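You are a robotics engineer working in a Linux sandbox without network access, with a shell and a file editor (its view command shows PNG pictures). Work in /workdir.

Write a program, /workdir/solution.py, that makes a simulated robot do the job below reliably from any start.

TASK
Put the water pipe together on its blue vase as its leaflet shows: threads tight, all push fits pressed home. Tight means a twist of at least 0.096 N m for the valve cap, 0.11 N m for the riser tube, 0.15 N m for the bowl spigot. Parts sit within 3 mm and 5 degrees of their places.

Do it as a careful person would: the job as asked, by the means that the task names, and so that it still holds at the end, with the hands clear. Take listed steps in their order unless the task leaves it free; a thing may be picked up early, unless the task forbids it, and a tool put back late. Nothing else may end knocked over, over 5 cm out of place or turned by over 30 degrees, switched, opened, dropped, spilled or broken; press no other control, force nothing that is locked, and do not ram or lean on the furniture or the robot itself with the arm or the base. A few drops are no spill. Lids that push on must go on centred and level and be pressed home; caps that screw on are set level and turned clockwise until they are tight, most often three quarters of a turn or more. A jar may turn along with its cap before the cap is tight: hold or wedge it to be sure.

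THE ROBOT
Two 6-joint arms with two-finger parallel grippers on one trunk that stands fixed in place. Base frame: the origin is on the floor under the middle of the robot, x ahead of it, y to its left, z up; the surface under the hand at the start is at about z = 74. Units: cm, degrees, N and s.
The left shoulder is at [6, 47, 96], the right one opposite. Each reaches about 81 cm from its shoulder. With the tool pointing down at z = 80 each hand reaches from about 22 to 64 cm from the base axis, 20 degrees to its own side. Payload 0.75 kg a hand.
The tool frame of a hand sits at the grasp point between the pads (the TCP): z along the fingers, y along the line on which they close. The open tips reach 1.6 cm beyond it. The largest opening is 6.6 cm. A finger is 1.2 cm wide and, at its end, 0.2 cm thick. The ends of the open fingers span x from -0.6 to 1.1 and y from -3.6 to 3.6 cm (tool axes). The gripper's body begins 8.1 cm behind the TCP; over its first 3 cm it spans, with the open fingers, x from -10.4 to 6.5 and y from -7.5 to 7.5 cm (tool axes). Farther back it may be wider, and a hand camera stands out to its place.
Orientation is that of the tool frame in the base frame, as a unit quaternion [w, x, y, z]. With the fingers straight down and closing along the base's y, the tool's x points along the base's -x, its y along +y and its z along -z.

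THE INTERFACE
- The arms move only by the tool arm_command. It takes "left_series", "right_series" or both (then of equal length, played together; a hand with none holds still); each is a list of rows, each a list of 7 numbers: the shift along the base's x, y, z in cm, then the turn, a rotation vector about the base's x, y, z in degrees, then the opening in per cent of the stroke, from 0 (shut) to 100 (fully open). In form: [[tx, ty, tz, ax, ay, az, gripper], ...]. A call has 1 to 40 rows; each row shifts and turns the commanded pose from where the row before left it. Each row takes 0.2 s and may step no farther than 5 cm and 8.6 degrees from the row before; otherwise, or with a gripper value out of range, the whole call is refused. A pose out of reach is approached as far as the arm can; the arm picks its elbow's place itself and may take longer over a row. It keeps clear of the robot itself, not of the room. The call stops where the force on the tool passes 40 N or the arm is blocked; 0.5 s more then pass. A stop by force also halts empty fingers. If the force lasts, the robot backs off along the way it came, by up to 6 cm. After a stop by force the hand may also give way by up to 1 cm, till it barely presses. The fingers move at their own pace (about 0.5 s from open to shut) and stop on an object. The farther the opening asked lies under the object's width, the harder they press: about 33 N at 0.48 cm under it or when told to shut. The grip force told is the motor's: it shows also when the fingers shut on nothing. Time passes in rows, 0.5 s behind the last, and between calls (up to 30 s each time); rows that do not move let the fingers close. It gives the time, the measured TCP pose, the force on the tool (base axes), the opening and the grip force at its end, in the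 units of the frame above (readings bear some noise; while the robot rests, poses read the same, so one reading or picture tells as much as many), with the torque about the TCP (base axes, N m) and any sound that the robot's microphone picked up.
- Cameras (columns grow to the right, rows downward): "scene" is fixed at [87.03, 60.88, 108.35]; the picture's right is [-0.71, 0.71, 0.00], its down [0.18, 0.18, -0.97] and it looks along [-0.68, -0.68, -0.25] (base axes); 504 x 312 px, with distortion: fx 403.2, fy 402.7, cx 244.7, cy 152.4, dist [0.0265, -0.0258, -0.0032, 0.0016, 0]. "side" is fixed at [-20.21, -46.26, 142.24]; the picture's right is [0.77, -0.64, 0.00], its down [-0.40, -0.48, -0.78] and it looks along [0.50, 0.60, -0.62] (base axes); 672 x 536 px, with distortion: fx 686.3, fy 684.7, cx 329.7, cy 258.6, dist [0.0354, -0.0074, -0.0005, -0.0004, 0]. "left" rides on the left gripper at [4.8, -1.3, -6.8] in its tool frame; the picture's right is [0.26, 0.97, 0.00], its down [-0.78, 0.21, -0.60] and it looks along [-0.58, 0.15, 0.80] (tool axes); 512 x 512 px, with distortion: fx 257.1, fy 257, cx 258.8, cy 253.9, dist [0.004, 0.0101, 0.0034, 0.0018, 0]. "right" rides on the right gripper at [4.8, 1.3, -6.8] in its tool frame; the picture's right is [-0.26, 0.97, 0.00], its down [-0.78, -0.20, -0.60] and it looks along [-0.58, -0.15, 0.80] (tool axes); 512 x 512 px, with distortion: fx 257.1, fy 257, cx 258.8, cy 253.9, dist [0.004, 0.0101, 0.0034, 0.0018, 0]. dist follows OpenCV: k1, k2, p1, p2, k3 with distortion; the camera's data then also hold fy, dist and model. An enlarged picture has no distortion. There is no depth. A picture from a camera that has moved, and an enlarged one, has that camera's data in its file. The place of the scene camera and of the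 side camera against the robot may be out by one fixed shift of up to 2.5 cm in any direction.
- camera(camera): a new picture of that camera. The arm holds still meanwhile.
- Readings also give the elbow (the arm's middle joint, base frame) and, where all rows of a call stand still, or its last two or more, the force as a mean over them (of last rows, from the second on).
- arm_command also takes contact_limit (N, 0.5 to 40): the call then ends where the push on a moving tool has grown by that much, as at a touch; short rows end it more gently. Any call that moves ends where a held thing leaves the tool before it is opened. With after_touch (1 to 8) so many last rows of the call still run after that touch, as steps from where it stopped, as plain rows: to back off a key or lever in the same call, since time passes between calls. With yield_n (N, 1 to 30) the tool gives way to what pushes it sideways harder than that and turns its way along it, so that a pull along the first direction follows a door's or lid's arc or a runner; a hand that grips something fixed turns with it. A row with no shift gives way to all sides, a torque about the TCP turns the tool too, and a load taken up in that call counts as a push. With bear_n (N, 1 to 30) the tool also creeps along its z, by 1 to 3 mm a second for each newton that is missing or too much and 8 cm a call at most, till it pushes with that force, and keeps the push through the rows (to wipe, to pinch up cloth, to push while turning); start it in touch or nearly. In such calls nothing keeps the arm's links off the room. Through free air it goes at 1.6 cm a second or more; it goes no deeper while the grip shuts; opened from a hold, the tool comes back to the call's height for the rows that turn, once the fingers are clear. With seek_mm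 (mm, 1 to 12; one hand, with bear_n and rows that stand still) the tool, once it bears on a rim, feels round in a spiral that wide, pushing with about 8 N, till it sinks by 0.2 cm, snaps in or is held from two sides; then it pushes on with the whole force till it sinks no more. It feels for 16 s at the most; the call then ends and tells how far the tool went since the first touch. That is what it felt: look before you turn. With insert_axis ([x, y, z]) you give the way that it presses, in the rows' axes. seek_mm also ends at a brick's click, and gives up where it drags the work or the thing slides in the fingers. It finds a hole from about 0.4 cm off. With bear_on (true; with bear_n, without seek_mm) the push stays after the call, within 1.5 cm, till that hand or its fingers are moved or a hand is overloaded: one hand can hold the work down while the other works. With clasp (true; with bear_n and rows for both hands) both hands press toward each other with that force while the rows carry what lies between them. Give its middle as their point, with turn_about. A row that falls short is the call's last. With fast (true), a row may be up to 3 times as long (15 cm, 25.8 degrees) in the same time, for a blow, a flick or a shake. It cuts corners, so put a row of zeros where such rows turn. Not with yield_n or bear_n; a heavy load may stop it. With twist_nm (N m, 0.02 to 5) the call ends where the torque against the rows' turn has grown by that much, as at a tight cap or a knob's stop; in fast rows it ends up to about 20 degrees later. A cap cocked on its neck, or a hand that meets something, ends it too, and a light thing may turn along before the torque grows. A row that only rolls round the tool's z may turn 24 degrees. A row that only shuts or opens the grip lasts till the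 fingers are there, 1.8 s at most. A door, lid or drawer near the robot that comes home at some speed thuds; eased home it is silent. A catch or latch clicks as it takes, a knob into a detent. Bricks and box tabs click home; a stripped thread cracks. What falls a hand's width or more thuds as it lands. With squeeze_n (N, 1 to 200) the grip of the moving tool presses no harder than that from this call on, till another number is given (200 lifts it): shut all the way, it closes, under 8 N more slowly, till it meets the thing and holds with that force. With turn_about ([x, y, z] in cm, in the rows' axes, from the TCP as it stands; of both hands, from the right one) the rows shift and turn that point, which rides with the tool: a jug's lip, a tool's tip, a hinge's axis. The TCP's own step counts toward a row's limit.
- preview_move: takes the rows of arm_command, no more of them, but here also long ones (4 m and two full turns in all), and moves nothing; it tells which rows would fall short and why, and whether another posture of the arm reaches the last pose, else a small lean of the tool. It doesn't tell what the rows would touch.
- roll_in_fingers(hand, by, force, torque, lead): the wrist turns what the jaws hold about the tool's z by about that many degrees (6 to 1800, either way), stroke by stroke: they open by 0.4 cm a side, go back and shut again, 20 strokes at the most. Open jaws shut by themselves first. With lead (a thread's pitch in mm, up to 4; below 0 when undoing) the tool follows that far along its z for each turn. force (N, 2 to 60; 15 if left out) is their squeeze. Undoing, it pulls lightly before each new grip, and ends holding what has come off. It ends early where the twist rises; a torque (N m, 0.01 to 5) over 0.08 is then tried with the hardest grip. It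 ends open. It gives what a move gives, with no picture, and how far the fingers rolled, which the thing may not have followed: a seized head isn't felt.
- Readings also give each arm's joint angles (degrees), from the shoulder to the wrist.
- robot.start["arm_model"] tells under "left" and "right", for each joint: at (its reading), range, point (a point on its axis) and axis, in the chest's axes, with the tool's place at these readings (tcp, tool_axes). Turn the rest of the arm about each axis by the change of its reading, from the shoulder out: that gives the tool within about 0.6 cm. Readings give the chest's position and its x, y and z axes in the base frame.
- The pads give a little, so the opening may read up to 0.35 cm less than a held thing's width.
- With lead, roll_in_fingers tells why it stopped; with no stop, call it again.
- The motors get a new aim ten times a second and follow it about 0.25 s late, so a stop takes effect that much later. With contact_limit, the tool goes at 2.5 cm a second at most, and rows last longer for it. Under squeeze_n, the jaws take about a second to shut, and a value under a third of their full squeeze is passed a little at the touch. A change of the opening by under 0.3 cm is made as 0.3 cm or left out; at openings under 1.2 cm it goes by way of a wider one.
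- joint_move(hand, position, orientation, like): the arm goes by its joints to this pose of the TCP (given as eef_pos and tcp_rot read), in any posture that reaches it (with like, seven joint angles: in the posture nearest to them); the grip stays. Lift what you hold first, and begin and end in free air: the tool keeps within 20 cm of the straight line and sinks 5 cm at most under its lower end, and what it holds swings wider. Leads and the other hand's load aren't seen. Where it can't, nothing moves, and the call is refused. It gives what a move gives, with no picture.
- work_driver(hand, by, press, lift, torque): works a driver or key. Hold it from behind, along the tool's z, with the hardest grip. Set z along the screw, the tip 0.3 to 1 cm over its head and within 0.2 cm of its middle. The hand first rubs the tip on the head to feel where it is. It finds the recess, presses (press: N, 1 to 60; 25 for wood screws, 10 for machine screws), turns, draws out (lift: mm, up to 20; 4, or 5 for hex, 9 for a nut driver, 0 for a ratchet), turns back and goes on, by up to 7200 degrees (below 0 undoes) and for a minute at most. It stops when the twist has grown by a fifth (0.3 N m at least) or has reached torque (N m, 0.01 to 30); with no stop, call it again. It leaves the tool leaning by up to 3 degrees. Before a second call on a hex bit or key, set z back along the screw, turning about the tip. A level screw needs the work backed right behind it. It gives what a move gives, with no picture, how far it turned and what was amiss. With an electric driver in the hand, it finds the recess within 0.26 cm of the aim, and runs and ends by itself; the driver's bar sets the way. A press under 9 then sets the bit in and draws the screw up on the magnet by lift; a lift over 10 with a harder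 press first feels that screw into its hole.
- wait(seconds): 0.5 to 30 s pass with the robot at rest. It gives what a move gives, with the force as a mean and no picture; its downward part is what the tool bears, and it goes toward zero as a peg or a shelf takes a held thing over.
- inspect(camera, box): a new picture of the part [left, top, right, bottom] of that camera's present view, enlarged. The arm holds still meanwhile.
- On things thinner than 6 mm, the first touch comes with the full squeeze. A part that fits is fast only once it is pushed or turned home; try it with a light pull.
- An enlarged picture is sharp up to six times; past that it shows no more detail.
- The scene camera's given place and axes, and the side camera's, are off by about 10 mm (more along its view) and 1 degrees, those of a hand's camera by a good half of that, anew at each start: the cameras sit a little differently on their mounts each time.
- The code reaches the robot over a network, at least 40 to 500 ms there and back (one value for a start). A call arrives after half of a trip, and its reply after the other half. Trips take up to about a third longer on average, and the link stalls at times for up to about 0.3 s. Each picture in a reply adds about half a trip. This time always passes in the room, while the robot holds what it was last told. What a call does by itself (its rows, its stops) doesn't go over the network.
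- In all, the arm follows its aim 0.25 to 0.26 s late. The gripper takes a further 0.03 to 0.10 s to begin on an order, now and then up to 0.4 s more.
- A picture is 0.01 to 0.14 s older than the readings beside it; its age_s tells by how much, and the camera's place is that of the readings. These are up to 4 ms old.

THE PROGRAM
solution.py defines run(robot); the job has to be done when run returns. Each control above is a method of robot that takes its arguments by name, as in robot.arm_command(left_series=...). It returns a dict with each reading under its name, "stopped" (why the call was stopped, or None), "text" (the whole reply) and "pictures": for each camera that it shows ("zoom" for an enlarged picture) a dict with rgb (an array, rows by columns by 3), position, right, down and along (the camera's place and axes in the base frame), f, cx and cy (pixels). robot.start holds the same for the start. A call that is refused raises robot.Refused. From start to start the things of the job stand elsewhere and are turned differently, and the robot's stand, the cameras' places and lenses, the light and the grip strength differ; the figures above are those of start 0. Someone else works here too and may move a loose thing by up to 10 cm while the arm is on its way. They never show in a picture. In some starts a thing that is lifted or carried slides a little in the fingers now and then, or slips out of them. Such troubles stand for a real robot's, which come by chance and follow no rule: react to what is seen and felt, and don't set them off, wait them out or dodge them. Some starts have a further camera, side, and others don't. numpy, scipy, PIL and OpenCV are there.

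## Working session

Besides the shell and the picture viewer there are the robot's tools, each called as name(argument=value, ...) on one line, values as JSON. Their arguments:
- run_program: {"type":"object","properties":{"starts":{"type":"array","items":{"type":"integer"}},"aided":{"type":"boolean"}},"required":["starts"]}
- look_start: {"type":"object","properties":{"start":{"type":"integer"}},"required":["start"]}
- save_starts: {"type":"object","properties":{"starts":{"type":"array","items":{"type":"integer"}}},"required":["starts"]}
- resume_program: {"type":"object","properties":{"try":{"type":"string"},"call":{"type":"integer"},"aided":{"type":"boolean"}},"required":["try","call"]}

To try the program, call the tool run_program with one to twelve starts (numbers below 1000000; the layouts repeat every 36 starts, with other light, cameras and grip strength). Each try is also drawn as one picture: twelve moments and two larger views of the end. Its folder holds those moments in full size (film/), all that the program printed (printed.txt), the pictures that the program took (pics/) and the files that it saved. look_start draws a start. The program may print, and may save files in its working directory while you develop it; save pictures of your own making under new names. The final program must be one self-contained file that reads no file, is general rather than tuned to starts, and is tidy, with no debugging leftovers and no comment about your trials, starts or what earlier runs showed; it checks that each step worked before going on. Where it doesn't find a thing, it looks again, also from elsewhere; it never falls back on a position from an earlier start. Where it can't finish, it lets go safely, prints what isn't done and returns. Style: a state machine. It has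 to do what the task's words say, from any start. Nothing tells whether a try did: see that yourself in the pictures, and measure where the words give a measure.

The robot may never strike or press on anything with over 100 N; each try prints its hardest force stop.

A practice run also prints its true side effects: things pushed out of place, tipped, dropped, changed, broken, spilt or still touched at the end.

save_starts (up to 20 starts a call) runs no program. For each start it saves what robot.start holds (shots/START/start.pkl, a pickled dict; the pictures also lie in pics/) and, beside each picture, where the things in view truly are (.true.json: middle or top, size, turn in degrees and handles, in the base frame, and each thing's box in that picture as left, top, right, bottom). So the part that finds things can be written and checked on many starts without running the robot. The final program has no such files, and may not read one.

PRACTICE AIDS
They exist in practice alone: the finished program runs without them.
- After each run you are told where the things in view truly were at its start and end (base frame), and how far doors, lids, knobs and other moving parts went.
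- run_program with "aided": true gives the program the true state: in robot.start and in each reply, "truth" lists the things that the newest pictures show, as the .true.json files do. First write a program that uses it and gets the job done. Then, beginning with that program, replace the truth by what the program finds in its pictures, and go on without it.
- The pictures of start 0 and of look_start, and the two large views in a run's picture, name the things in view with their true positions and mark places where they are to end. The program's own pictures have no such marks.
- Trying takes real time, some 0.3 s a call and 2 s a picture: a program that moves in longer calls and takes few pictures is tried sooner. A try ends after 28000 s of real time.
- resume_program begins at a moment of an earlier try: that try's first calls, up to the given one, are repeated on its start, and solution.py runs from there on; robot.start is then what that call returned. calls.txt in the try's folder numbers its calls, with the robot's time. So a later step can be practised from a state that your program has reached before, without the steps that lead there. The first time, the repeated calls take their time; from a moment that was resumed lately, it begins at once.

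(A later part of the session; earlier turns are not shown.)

```bash
cd /workdir; wc -l dev/src/*.py; ls dev
```

```text
   199 dev/src/a_geom.py
   165 dev/src/b_shapes.py
   105 dev/src/c_parts.py
   261 dev/src/d_vision.py
   159 dev/src/e_belief.py
   132 dev/src/f_arm.py
   299 dev/src/g_sight.py
   303 dev/src/h_plan.py
   126 dev/src/i_look.py
   324 dev/src/j_job.py
  2073 total
armerr.pkl
armerr.py
armfit.py
calfinger.py
calgen.py
calrack.py
calshape.py
ck.py
dry.py
ed.py
exp
fake.py
fingerposes.pkl
from.sh
lg
lib.py
mk.sh
mont.py
mv.py
rackviews.pkl
shapes.pkl
shots.py
src
t_ekf.py
t_plan.py
t_scan.py
why.py
```

```bash
cd /workdir/dev; cat src/a_geom.py src/b_shapes.py src/c_parts.py
```

```text
import collections
import functools
import itertools
import math
import operator

import cv2
import numpy as np
from scipy import ndimage
from scipy.sparse.csgraph import dijkstra
from scipy.spatial import ConvexHull, cKDTree
from scipy.spatial.distance import cdist
from scipy.spatial.transform import Rotation

# ---------------------------------------------------------------- geometry

EX, EY, EZ = np.eye(3)
HANDS = ("left", "right")
OTHER = {"left": "right", "right": "left"}
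norm = np.linalg.norm
first = operator.itemgetter(0)


def unit(v):
    v = np.asarray(v, float)
    return v / np.maximum(norm(v, axis=-1, keepdims=True), 1e-12)


def cross(a, b):
    a, b = np.asarray(a, float), np.asarray(b, float)
    return a[..., [1, 2, 0]] * b[..., [2, 0, 1]] - a[..., [2, 0, 1]] * b[..., [1, 2, 0]]


def rot(vector):
    """Rotation matrix of a rotation vector in degrees."""
    return cv2.Rodrigues(np.radians(np.asarray(vector, float)))[0]


def rotvec(R):
    return Rotation.from_matrix(R).as_rotvec(degrees=True)


def angle(a, b):
    return math.degrees(math.acos(min(1.0, max(-1.0, float(unit(a) @ unit(b))))))


def swing(a, b):
    """The shortest rotation that takes direction a to direction b."""
    axis = cross(a, b)
    if norm(axis) < 1e-9:
        axis = cross(a, EX if abs(unit(a)[0]) < 0.9 else EY)
    return rot(unit(axis) * angle(a, b))


def wrap(degrees):
    return (degrees + 180.0) % 360.0 - 180.0


def heading(v):
    return math.degrees(math.atan2(v[1], v[0]))


def level(degrees):
    """The level unit vector with this heading."""
    return np.array([math.cos(math.radians(degrees)), math.sin(math.radians(degrees)), 0.0])


class Pose:
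    """A rigid placement: rotation R and origin p."""

    def __init__(self, R=np.eye(3), p=(0, 0, 0)):
        self.R, self.p = np.array(R, float), np.array(p, float)

    def __matmul__(self, other):
        if isinstance(other, Pose):
            return Pose(self.R @ other.R, self.R @ other.p + self.p)
        return np.asarray(other, float) @ self.R.T + self.p

    @property
    def inv(self):
        return Pose(self.R.T, -self.R.T @ self.p)

    @property
    def axis(self):
        return self.R[:, 2]

    def shifted(self, by):
        return Pose(self.R, self.p + by)

    def turned(self, R, about):
        return Pose(R @ self.R, R @ (self.p - about) + about)

    def toward(self, other, share):
        return Pose(rot(rotvec(other.R @ self.R.T) * share) @ self.R, self.p + (other.p - self.p) * share)


def difference(pose, other, point):
    """The shift of a body point (cm) and the turn (degrees) from the other pose to this one."""
    return np.r_[pose @ point - other @ point, np.degrees(cv2.Rodrigues(pose.R @ other.R.T)[0].ravel())]


def nudged(pose, change, point):
    return pose.turned(rot(change[3:]), pose @ point).shifted(change[:3])


def spun_like(pose, other):
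    """A round thing's pose, turned about its own axis to be as like the other pose as it can."""
    return Pose(swing(other.axis, pose.axis) @ other.R, pose.p)


def tool_axes(azimuth, tilt=0.0, roll=0.0):
    """Fingers down, then leaning by tilt so that they point toward azimuth, then rolled."""
    return rot(EZ * azimuth) @ rot(EY * (180.0 - tilt)) @ rot(EZ * roll)


def turns(axis, a):
    """A stack of rotations by the angles a (radians) about y (axis 1) or z (axis 2)."""
    R = np.zeros(np.shape(a) + (3, 3))
    i, j = (2, 0) if axis == 1 else (0, 1)
    R[..., axis, axis] = 1.0
    R[..., i, i] = R[..., j, j] = np.cos(a)
    R[..., j, i] = np.sin(a)
    R[..., i, j] = -R[..., j, i]
    return R


class Kinematics:
    """One arm: waist, shoulder, elbow and a three-joint wrist. Takes single postures or stacks."""

    MOVING = [0, 1, 3, 4, 5, 6]

    def __init__(self, start, hand):
        model = start["arm_model"][hand]
        chest = np.array(start["chest position"])
        point = np.array(model["point"]) + chest
        self.side = float(np.sign(model["axis"][0][2]))
        self.limits = np.array(model["range"])[self.MOVING]
        self.shoulder = point[1]
        upper = point[3] - point[1]
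        self.upper = norm(upper)
        self.fore = norm(point[5] - point[3])
        self.hand = norm(np.array(model["tcp"]) + chest - point[5])
        out = upper @ level(self.side * model["at"][0])
        self.crank = math.atan2(out, upper[2]) - math.radians(model["at"][1])
        self.signs = np.array([self.side, 1, 1, self.side, 1, self.side])

    def chain(self, q):
        """Tool axes, TCP, elbow, wrist and the six joint axes."""
        a = np.moveaxis(np.radians(q) * self.signs, -1, 0)
        waist = turns(2, a[0])
        fore = waist @ turns(1, a[1] + a[2])
        rolled = fore @ turns(2, a[3])
        R = rolled @ turns(1, a[4]) @ turns(2, a[5])
        elbow = self.shoulder + self.upper * (waist @ turns(1, a[1] + self.crank))[..., 2]
        wrist = elbow + self.fore * fore[..., 2]
        axes = np.stack([waist[..., 2], waist[..., 1], waist[..., 1], fore[..., 2], rolled[..., 1], R[..., 2]], -2)
        return R, wrist + self.hand * R[..., 2], elbow, wrist, axes * self.signs[:, None]

    def forward(self, q):
        return Pose(*self.chain(q)[:2])

    def jacobian(self, q, point=None):
        """Shift of a point on the tool (cm) and the tool's turn (degrees) for each degree of each joint."""
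        _, tcp, elbow, wrist, axes = self.chain(q)
        on = np.array([self.shoulder, self.shoulder, elbow, wrist, wrist, wrist])
        return np.vstack([np.radians(cross(axes, (tcp if point is None else point) - on)).T, axes.T])

    def weights(self, q):
        """About the torque (N m) that the arm's own weight puts on each joint."""
        R, tcp, elbow, wrist, axes = self.chain(q)
        middles = np.array([(self.shoulder + elbow) / 2, (elbow + wrist) / 2, tcp + R @ [-1.2, 0, -12]])
        masses = np.array([[0.8, 0.7, 0.9]] * 2 + [[0, 0.7, 0.9]] + [[0, 0, 0.9]] * 3)
        on = np.array([self.shoulder, self.shoulder, elbow, wrist, wrist, wrist])
        return 0.098 * (cross(masses @ middles - masses.sum(1)[:, None] * on, -EZ) * axes).sum(1)

    def refined(self, q, doubt, pose, precision):
        """Joint angles known to within doubt, sharpened by a reading of the tool's pose (cm, degrees)."""
        weight = np.repeat(precision, 3) ** -2.0
        J = self.jacobian(q)
        miss = difference(pose, self.forward(q), np.zeros(3))
        return q + np.linalg.solve(J.T * weight @ J + np.eye(6) / doubt ** 2, J.T @ (weight * miss))

    def inverse(self, R, p, near=None):
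        """Joint angles, and the room (degrees) left to the nearest limit; below 0 it is out of reach."""
        w = p - self.hand * R[..., 2] - self.shoulder
        out, far = np.hypot(w[..., 0], w[..., 1]), norm(w, axis=-1)
        bend = np.arccos(np.clip((far ** 2 - self.upper ** 2 - self.fore ** 2) / (2 * self.upper * self.fore), -1, 1))
        lean = np.arctan2(out, w[..., 2]) - np.arctan2(self.fore * np.sin(bend), self.upper + self.fore * np.cos(bend))
        waist = np.arctan2(w[..., 1], w[..., 0])
        M = np.swapaxes(turns(2, waist) @ turns(1, lean + bend), -1, -2) @ R
        roll = np.arctan2(M[..., 1, 2], M[..., 0, 2])
        pitch = np.arccos(np.clip(M[..., 2, 2], -1, 1))
        spin = np.arctan2(M[..., 1, 0] - M[..., 0, 1], M[..., 0, 0] + M[..., 1, 1]) - roll
        q = wrap(np.degrees(np.stack([waist, lean - self.crank, bend + self.crank, roll, pitch, spin], -1)) * self.signs)
        flipped = wrap(q * [1, 1, 1, 1, -1, 1] + [0, 0, 0, 180, 0, 180])
        aim = 0.0 if near is None else np.asarray(near)[..., 3]
        q = np.where((abs(flipped[..., 3] - aim) < abs(q[..., 3] - aim))[..., None], flipped, q)
        room = np.minimum(q - self.limits[:, 0], self.limits[:, 1] - q).min(-1)
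        return q, np.minimum(room, np.degrees(bend) - 10.0 - 10.0 * np.maximum(far - self.upper - self.fore, 0))


# ---------------------------------------------------------------- solids that the cameras look for

SOFT = "soft"


class Lathe:
    """A solid of revolution about z. The profile (r, z) runs out along the foot, up the side and back in.

    A corner given as (r, z, SOFT) shows no line of its own; marks are further rings that do show one.
    """

    def __init__(self, profile, at=(0, 0), marks=()):
        self.profile = np.array([corner[:2] for corner in profile], float)
        self.at = np.array([at[0], at[1], 0.0])
        self.marks = np.array(marks, float).reshape(-1, 2)
        self.a, self.b = self.profile, np.roll(self.profile, -1, 0)
        along = unit(self.b - self.a)
        self.normal = along[:, ::-1] * [1, -1]
        self.before = np.roll(self.normal, 1, 0)
        self.sharp = np.array([len(corner) == 2 for corner in profile])
        i, share = spread(np.full(len(profile), 24))
        self.corners = revolve(self.profile[i], share * 2 * math.pi) + self.at

    def edges(self, eye, step):
        """Points on rims and flanks: place, tangent, outward direction, and whether they lie on an outline."""
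        eye = eye - self.at
        rho, facing = math.hypot(eye[0], eye[1]) + 1e-9, math.atan2(eye[1], eye[0])
        rings = np.vstack([self.a, self.marks])
        outward = np.tile([[0.7, 0.7]], (len(self.marks), 1))
        first, second = np.vstack([self.before, outward]), np.vstack([self.normal, outward])
        sharp = np.r_[self.sharp, np.ones(len(self.marks), bool)]
        i, share = spread(2 * math.pi * rings[:, 0] / step)
        phi = share * 2 * math.pi
        sight = np.stack([rho * np.cos(phi) - rings[i, 0], eye[2] - rings[i, 1]], 1)
        front, also = (first[i] * sight).sum(1) > 0, (second[i] * sight).sum(1) > 0
        keep = (front != also) | (sharp[i] & front)
        i, phi, outline = i[keep], phi[keep] + facing, (front != also)[keep]
        rims = (revolve(rings[i], phi), np.stack([-np.sin(phi), np.cos(phi), 0 * phi], 1),
                revolve(unit(first[i] + second[i]), phi), outline)
        cosine = (self.a[:, 0] - self.normal[:, 1] * (eye[2] - self.a[:, 1]) / np.maximum(self.normal[:, 0], 1e-6)) / rho
        length = norm(self.b - self.a, axis=1) * ((self.normal[:, 0] > 0.02) & (abs(cosine) < 1))
        i, share = spread(length / step)
        phi = facing + np.r_[np.arccos(cosine[i]), -np.arccos(cosine[i])]
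        i, share = np.r_[i, i], np.r_[share, share][:, None]
        flanks = (revolve(self.a[i] + (self.b - self.a)[i] * share, phi), revolve(unit(self.b - self.a)[i], phi),
                  revolve(self.normal[i], phi), np.ones(len(i), bool))
        place, tangent, out, outline = (np.concatenate(pair) for pair in zip(rims, flanks))
        return place + self.at, tangent, out, outline

    def hides(self, points, eye):
        p = points - self.at
        d = eye - points
        nr, nz = self.normal.T
        u = (self.normal * self.a).sum(1) - p[:, 2:] * nz
        v = -d[:, 2:] * nz
        dd, pd, pp = ((x[:, :2] * y[:, :2]).sum(1)[:, None] for x, y in ((d, d), (p, d), (p, p)))
        A, B, C = nr ** 2 * dd - v * v, nr ** 2 * pd - u * v, nr ** 2 * pp - u * u
        A = np.where(abs(A) < 1e-12, 1e-12, A)
        root = np.sqrt(np.maximum(B * B - A * C, 0))
        hit = np.zeros(len(p), bool)
        run = self.b - self.a
        for t in ((-B - root) / A, (-B + root) / A):
            r = np.sqrt(np.maximum(pp + t * (2 * pd + t * dd), 0)) - self.a[:, 0]
            z = p[:, 2:] + t * d[:, 2:] - self.a[:, 1]
            s = r * run[:, 0] + z * run[:, 1]
            hit |= ((t > 0) & (t < 1) & (s > 0) & (s < (run ** 2).sum(1)) & (abs(r * nr + z * nz) < 1e-4)).any(1)
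        return hit

    def surface(self, step):
        i, share = spread(norm(self.b - self.a, axis=1) / step + 0.5)
        rings = self.a[i] + (self.b - self.a)[i] * share[:, None]
        j, share = spread(2 * math.pi * rings[:, 0] / step)
        return revolve(rings[j], share * 2 * math.pi) + self.at, revolve(self.normal[i][j], share * 2 * math.pi)


class Hull:
    """A convex solid, given by its corners."""

    def __init__(self, corners, crease=50.0):
        hull = ConvexHull(np.array(corners, float))
        self.corners, self.triangles = hull.points, hull.points[hull.simplices]
        self.normals = hull.equations[:, :3]
        self.planes = np.unique(hull.equations.round(6), axis=0)
        rows = [(*hull.points[np.delete(hull.simplices[f], k)], self.normals[f], self.normals[g])
                for f, beside in enumerate(hull.neighbors) for k, g in enumerate(beside)
                if g > f and self.normals[f] @ self.normals[g] < 0.9999]
        self.a, self.b, self.first, self.second = np.array(rows).transpose(1, 0, 2)
        self.sharp = (self.first * self.second).sum(1) < math.cos(math.radians(crease))

    def edges(self, eye, step):
        front, also = ((eye - self.a) * self.first).sum(1) > 0, ((eye - self.a) * self.second).sum(1) > 0
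        i, share = spread(norm(self.b - self.a, axis=1) / step * ((front != also) | (self.sharp & front)))
        run = (self.b - self.a)[i]
        return self.a[i] + run * share[:, None], unit(run), unit(self.first + self.second)[i], (front != also)[i]

    def hides(self, points, eye):
        here = points @ self.planes[:, :3].T + self.planes[:, 3]
        change = here - (self.planes[:, :3] @ eye + self.planes[:, 3])
        t = here / np.where(abs(change) < 1e-9, 1e-9, change)
        return np.where(change > -1e-9, t, 0).max(1, initial=0) < np.where(change <= -1e-9, t, 1).min(1, initial=1)

    def surface(self, step):
        points, normals = [], []
        for (a, b, c), normal in zip(self.triangles, self.normals):
            n = int(1.5 * max(norm(b - a), norm(c - a), norm(c - b)) / step) + 1
            i, j = np.triu_indices(n + 1)
            points.append(a + np.outer(i, b - a) / n + np.outer(j - i, c - a) / n)
            normals.append(np.tile(normal, (len(i), 1)))
        points = np.vstack(points)
        keep = np.unique(np.round(points / step) @ [1e6, 1e3, 1], return_index=True)[1]
        return points[keep], np.vstack(normals)[keep]


def spread(counts):
    """For items cut into about these many pieces: each piece's item, and the share of the item at its middle."""
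    counts = np.round(counts).astype(int)
    i = np.repeat(np.arange(len(counts)), counts)
    return i, (np.arange(len(i)) - (np.cumsum(counts) - counts)[i] + 0.5) / counts[i]


def revolve(rz, phi):
    return np.stack([rz[:, 0] * np.cos(phi), rz[:, 0] * np.sin(phi), rz[:, 1]], 1)


def block(x, y, z, bevel=0.0):
    corners = np.array(list(itertools.product(x, y, z)), float)
    inward = np.sign(corners.mean(0) - corners) * bevel
    return Hull(np.vstack([corners + inward * (1 - axis) for axis in np.eye(3)]) if bevel else corners)


def peg(radius, z, at=(0, 0)):
    return Lathe([(0, z[0]), (radius, z[0]), (radius, z[1]), (0, z[1])], at)


class Shape:
    """A rigid thing made of solids."""

    def __init__(self, *solids):
        self.solids = solids
        self.round = len(solids) == 1 and isinstance(solids[0], Lathe)
        self.samples, self.corners = {}, np.vstack([solid.corners for solid in solids])
        self.height = self.corners[:, 2].max()
        self.middle = EZ * (self.corners[:, 2].min() + self.height) / 2
        self.radius = norm(self.corners - self.middle, axis=1).max()

    def edges(self, eye, step):
        found = [np.concatenate(x) for x in zip(*(solid.edges(eye, step) for solid in self.solids))]
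        seen = ~self.hides(found[0] + 0.02 * found[2], eye)
        return [x[seen] for x in found]

    def hides(self, points, eye):
        return np.any([solid.hides(points, eye) for solid in self.solids], 0)

    def surface(self, step):
        if step not in self.samples:
            self.samples[step] = [np.concatenate(x) for x in zip(*(solid.surface(step) for solid in self.solids))]
        return self.samples[step]

    def facing(self, eye):
        """Points on the side that an eye sees."""
        points, normals = self.surface(max(0.25, round(self.radius / 9, 1)))
        points = (points + 0.02 * normals)[(unit(eye - points) * normals).sum(1) > 0.3]
        return points[~self.hides(points, eye)]


# ---------------------------------------------------------------- the kit (cm; z runs up each part as it is fitted)

S = SOFT
PORT = 4.11
TIP = 1.6
PINCH = np.array([0.3, 0.0, 1.2])
TABLE = 74.0
SHAPES = {
    "vase": Shape(Lathe([(0, 0), (5.05, 0), (5.89, 0.85, S), (6.02, 2.7, S), (5.35, 5.0, S), (3.74, 6.98, S),
                         (2.635, 8.61), (2.635, 10.5), (2.195, 10.5), (2.15, 10.2, S), (2.15, 8.0, S), (0, 8.0)],
                        marks=[(6.02, 1.98), (6.05, 2.62)])),
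    "white seal": Shape(Lathe([(1.7, 0), (2.05, 0), (2.125, 0.2, S), (2.125, 1.6), (2.65, 1.6), (2.65, 2.5),
                               (1.8, 2.5), (1.7, 2.2, S)])),
    "hub": Shape(Lathe([(0, 0), (0.5, 0), (0.598, 0.2, S), (0.598, 6.68), (1.5, 6.68), (1.69, 7.08, S), (1.69, 8.5),
                        (2.44, 8.5), (2.595, 8.66), (2.595, 10.6), (0.39, 10.6), (0.39, 11.35, S), (0.3, 11.45),
                        (0, 11.45)]),
                 block((-5.37, 5.37), (-1.2, 1.2), (9.02, 10.59), 0.12),
                 Lathe([(0, 10.6), (0.89, 10.6), (0.89, 11.92), (0.7, 11.92), (0.7, 10.7, S), (0, 10.7)], (-PORT, 0)),
                 Lathe([(0, 10.6), (1.15, 10.6), (1.15, 12.11), (0.9, 12.11), (0.9, 10.7, S), (0, 10.7)], (PORT, 0))),
    "ball": Shape(Lathe([(0.6 * math.sin(a), 0.6 - 0.6 * math.cos(a), S) for a in np.linspace(0, math.pi, 13)])),
    "black seal": Shape(Lathe([(0.5, 0), (0.75, 0), (0.812, 0.2, S), (0.812, 1.0), (1.148, 1.0), (1.148, 1.8),
                               (0.612, 1.8), (0.5, 1.5, S)])),
    "valve cap": Shape(Lathe([(0, 0), (1.29, 0), (1.29, 1.8), (1.095, 2.0), (0, 2.0)])),
    "hose spigot": Shape(Lathe([(0, 0), (0.39, 0), (0.49, 0.23, S), (0.49, 1.3), (0.8, 1.3), (0.94, 1.44), (0.94, 2.36),
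                                (0.8, 2.5), (0.66, 2.5), (0.66, 3.81, S), (0.48, 4.1), (0, 4.1)],
                               marks=[(0.685, z) for z in (2.89, 3.09, 3.39, 3.59)])),
    "riser": Shape(Lathe([(0, 0.9), (0.4, 0.9, S), (0.4, 0.2, S), (0.5, 0), (1.396, 0), (1.396, 1.5), (0.496, 1.5),
                          (0.496, 7.39, S), (0.39, 7.51), (0.39, 8.25, S), (0.28, 8.4), (0, 8.4)])),
    "collar": Shape(Lathe([(0.53, 0), (1.783, 0), (1.783, 0.31, S), (1.095, 2.6), (0.53, 2.6)])),
    "bead": Shape(Lathe([(0.54, 0.2, S), (0.63, 0), (1.08, 0), (1.76, 0.7, S), (1.91, 1.5, S), (1.76, 2.3, S),
                         (1.08, 3.0), (0.63, 3.0), (0.54, 2.8, S)])),
    "dish": Shape(Lathe([(0.54, 0), (4.98, 0), (5.99, 1.59), (5.72, 1.59), (4.79, 0.26), (0.54, 0.26)])),
    "bowl spigot": Shape(Lathe([(0, 0.9), (0.4, 0.9, S), (0.4, 0.2, S), (0.5, 0), (1.348, 0), (1.348, 1.3), (0.79, 1.3),
                                (0.79, 2.6, S), (0.694, 2.8), (0, 2.8)], marks=[(0.393, 2.81)])),
    "orange seal": Shape(Lathe([(0.815, 0), (1.597, 0), (1.597, 0.79), (1.177, 0.79), (1.177, 1.68, S), (1.08, 2.0),
                                (0.815, 2.0)])),
    "head": Shape(Lathe([(0, 0), (1.787, 0), (1.787, 1.77, S), (1.688, 2.4), (2.687, 3.8), (2.687, 5.2), (2.228, 5.2),
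                         (2.228, 3.7), (0, 3.7)])),
    "lid": Shape(Lathe([(0, 0), (2.05, 0), (2.05, 0.65), (2.8, 0.65), (2.8, 0.95), (1.73, 1.58, S), (0.4, 1.62),
                        (0.4, 2.09), (0.57, 2.09), (0.885, 2.39), (0.885, 2.98), (0.6, 3.29), (0, 3.29)])),
    "rack": Shape(block((-2.48, 2.48), (-8.5, 8.5), (0, 0.7)), block((2.48, 5.65), (-2.4, 2.4), (0, 0.7)),
                  block((5.65, 10.47), (-2.41, 2.41), (0, 8.75)), peg(1.76, (8.65, 8.75), (8.06, 0)),
                  peg(0.6, (0.7, 2.3)), peg(0.3, (0.7, 1.88), (0, 6.27)), peg(0.3, (0.7, 1.88), (0, -6.27))),
    "block": Shape(block((-2.0, 2.0), (-2.0, 2.0), (0, 2.0)), peg(0.55, (1.9, 2.0))),
    "leaflet": Shape(Hull([(x, y, z) for x, z in ((-7.7, 0), (-7.2, 0), (7.6, 26.5), (8.1, 26.5)) for y in (-21, 21)])),
}

FIXTURES = ("rack", "block", "leaflet")
WEIGHTS = {"vase": 5.0, "hub": 2.0, "dish": 1.0, "head": 0.8}

# Ranges of hue, saturation and brightness against the table, and the things that show them.
PAINTS = {
    "blue": ((190, 225), (0.25, 1.0), (0.2, 3.0), ["vase"]),
    "wood": ((24, 34), (0.3, 0.75), (0.3, 3.0), ["rack", "block"]),
    "clay": ((10, 19), (0.45, 0.85), (0.25, 3.0), ["head"]),
    "green": ((120, 165), (0.2, 1.0), (0.2, 3.0), ["bead"]),
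    "orange": ((17, 25), (0.58, 1.0), (0.25, 3.0), ["orange seal"]),
    "red": ((-8, 10), (0.5, 1.0), (0.3, 3.0), ["ball"]),
    "brass": ((33, 55), (0.3, 1.0), (0.25, 3.0), ["collar", "bowl spigot", "valve cap"]),
    "white": ((15, 90), (0.03, 0.22), (0.45, 4.0), ["white seal"]),
    "paper": ((-60, 300), (0.0, 0.25), (1.1, 9.0), []),
    "steel": ((-60, 300), (0.0, 0.14), (0.0, 4.0), ["dish", "hub", "lid", "riser", "hose spigot"]),
    "black": ((-60, 300), (0.0, 0.25), (0.0, 0.5), ["black seal"]),
}
PAINT = {name: paint for paint, (*_, names) in PAINTS.items() for name in names}


def painted(colour, paint):
    low, high = np.array(PAINTS[paint][:3]).T
    return ((colour >= low) & (colour <= high)).all(-1)


@functools.lru_cache(None)
def rests(name):
    """The ways in which a thing can rest on the table, as poses with its middle above the origin."""
    shape = SHAPES[name]
    points = shape.surface(0.1 if shape.radius < 5 else 0.25)[0]
    leans = [np.eye(3)]
    if name == "hub":
        leans += [rot(EY * 90) @ rot(EZ * spin) for spin in (90, 73, 107)] + [rot(EY * 180)]
    elif name not in FIXTURES + ("ball", "vase"):
        corners = np.vstack([shape.solids[0].profile, shape.solids[0].profile * [-1, 1]])
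        hull, weight = ConvexHull(corners), np.array([0, points[:, 2].mean()])
        for (a, b), (nr, nz, _) in zip(corners[hull.simplices], hull.equations):
            if nr > -1e-6 and nz > -0.99 and norm(b - a) > 0.6 and -0.3 < unit(b - a) @ (weight - a) < norm(b - a) + 0.3:
                leans.append(swing([nr, 0, nz], -EZ))
    return [Pose(R, [*-(R @ shape.middle)[:2], TABLE - (points @ R[2]).min()]) for R in leans]


@functools.lru_cache(40)
def fingers(width):
    """The fingers at this opening, in the tool's frame: their wedge-shaped ends, and their roots."""
    tip = [(x, y, TIP) for x in (-0.16, 0.82) for y in (0, 0.155)]
    waist = [(-1.85, 0.46, -3.07), (-1.95, 2.22, -3.07), (1.74, 0.51, -3.07), (1.74, 2.24, -3.07)]
    root = [(x, y, z) for x, z in [(-1.9, -2.9), (1.75, -2.9), (2.4, -3.9), (2.7, -4.7), (-2.7, -5.3), (2.1, -7.3),
                                   (-2.1, -7.3)] for y in (0.25 - 0.07 * z, 2.5 if z < -3 else 2.2)]
    return [Shape(*(Hull([(x, side * (width / 2 + y), z) for x, y, z in corners], crease=179) for side in (1, -1)))
            for corners in (tip + waist, root)]


RAIL = block((-2.4, 2.4), (-7.5, 7.5), (-9.7, -7.3))
HAND = Shape(RAIL, block((-3.2, 2.6), (-3, 3), (-22, -9.7)), block((-10.4, -3.2), (-2.2, 2.2), (-14.2, -10)),
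             block((2.4, 6.5), (-2.3, 2.3), (-8.8, -6.3)))
```

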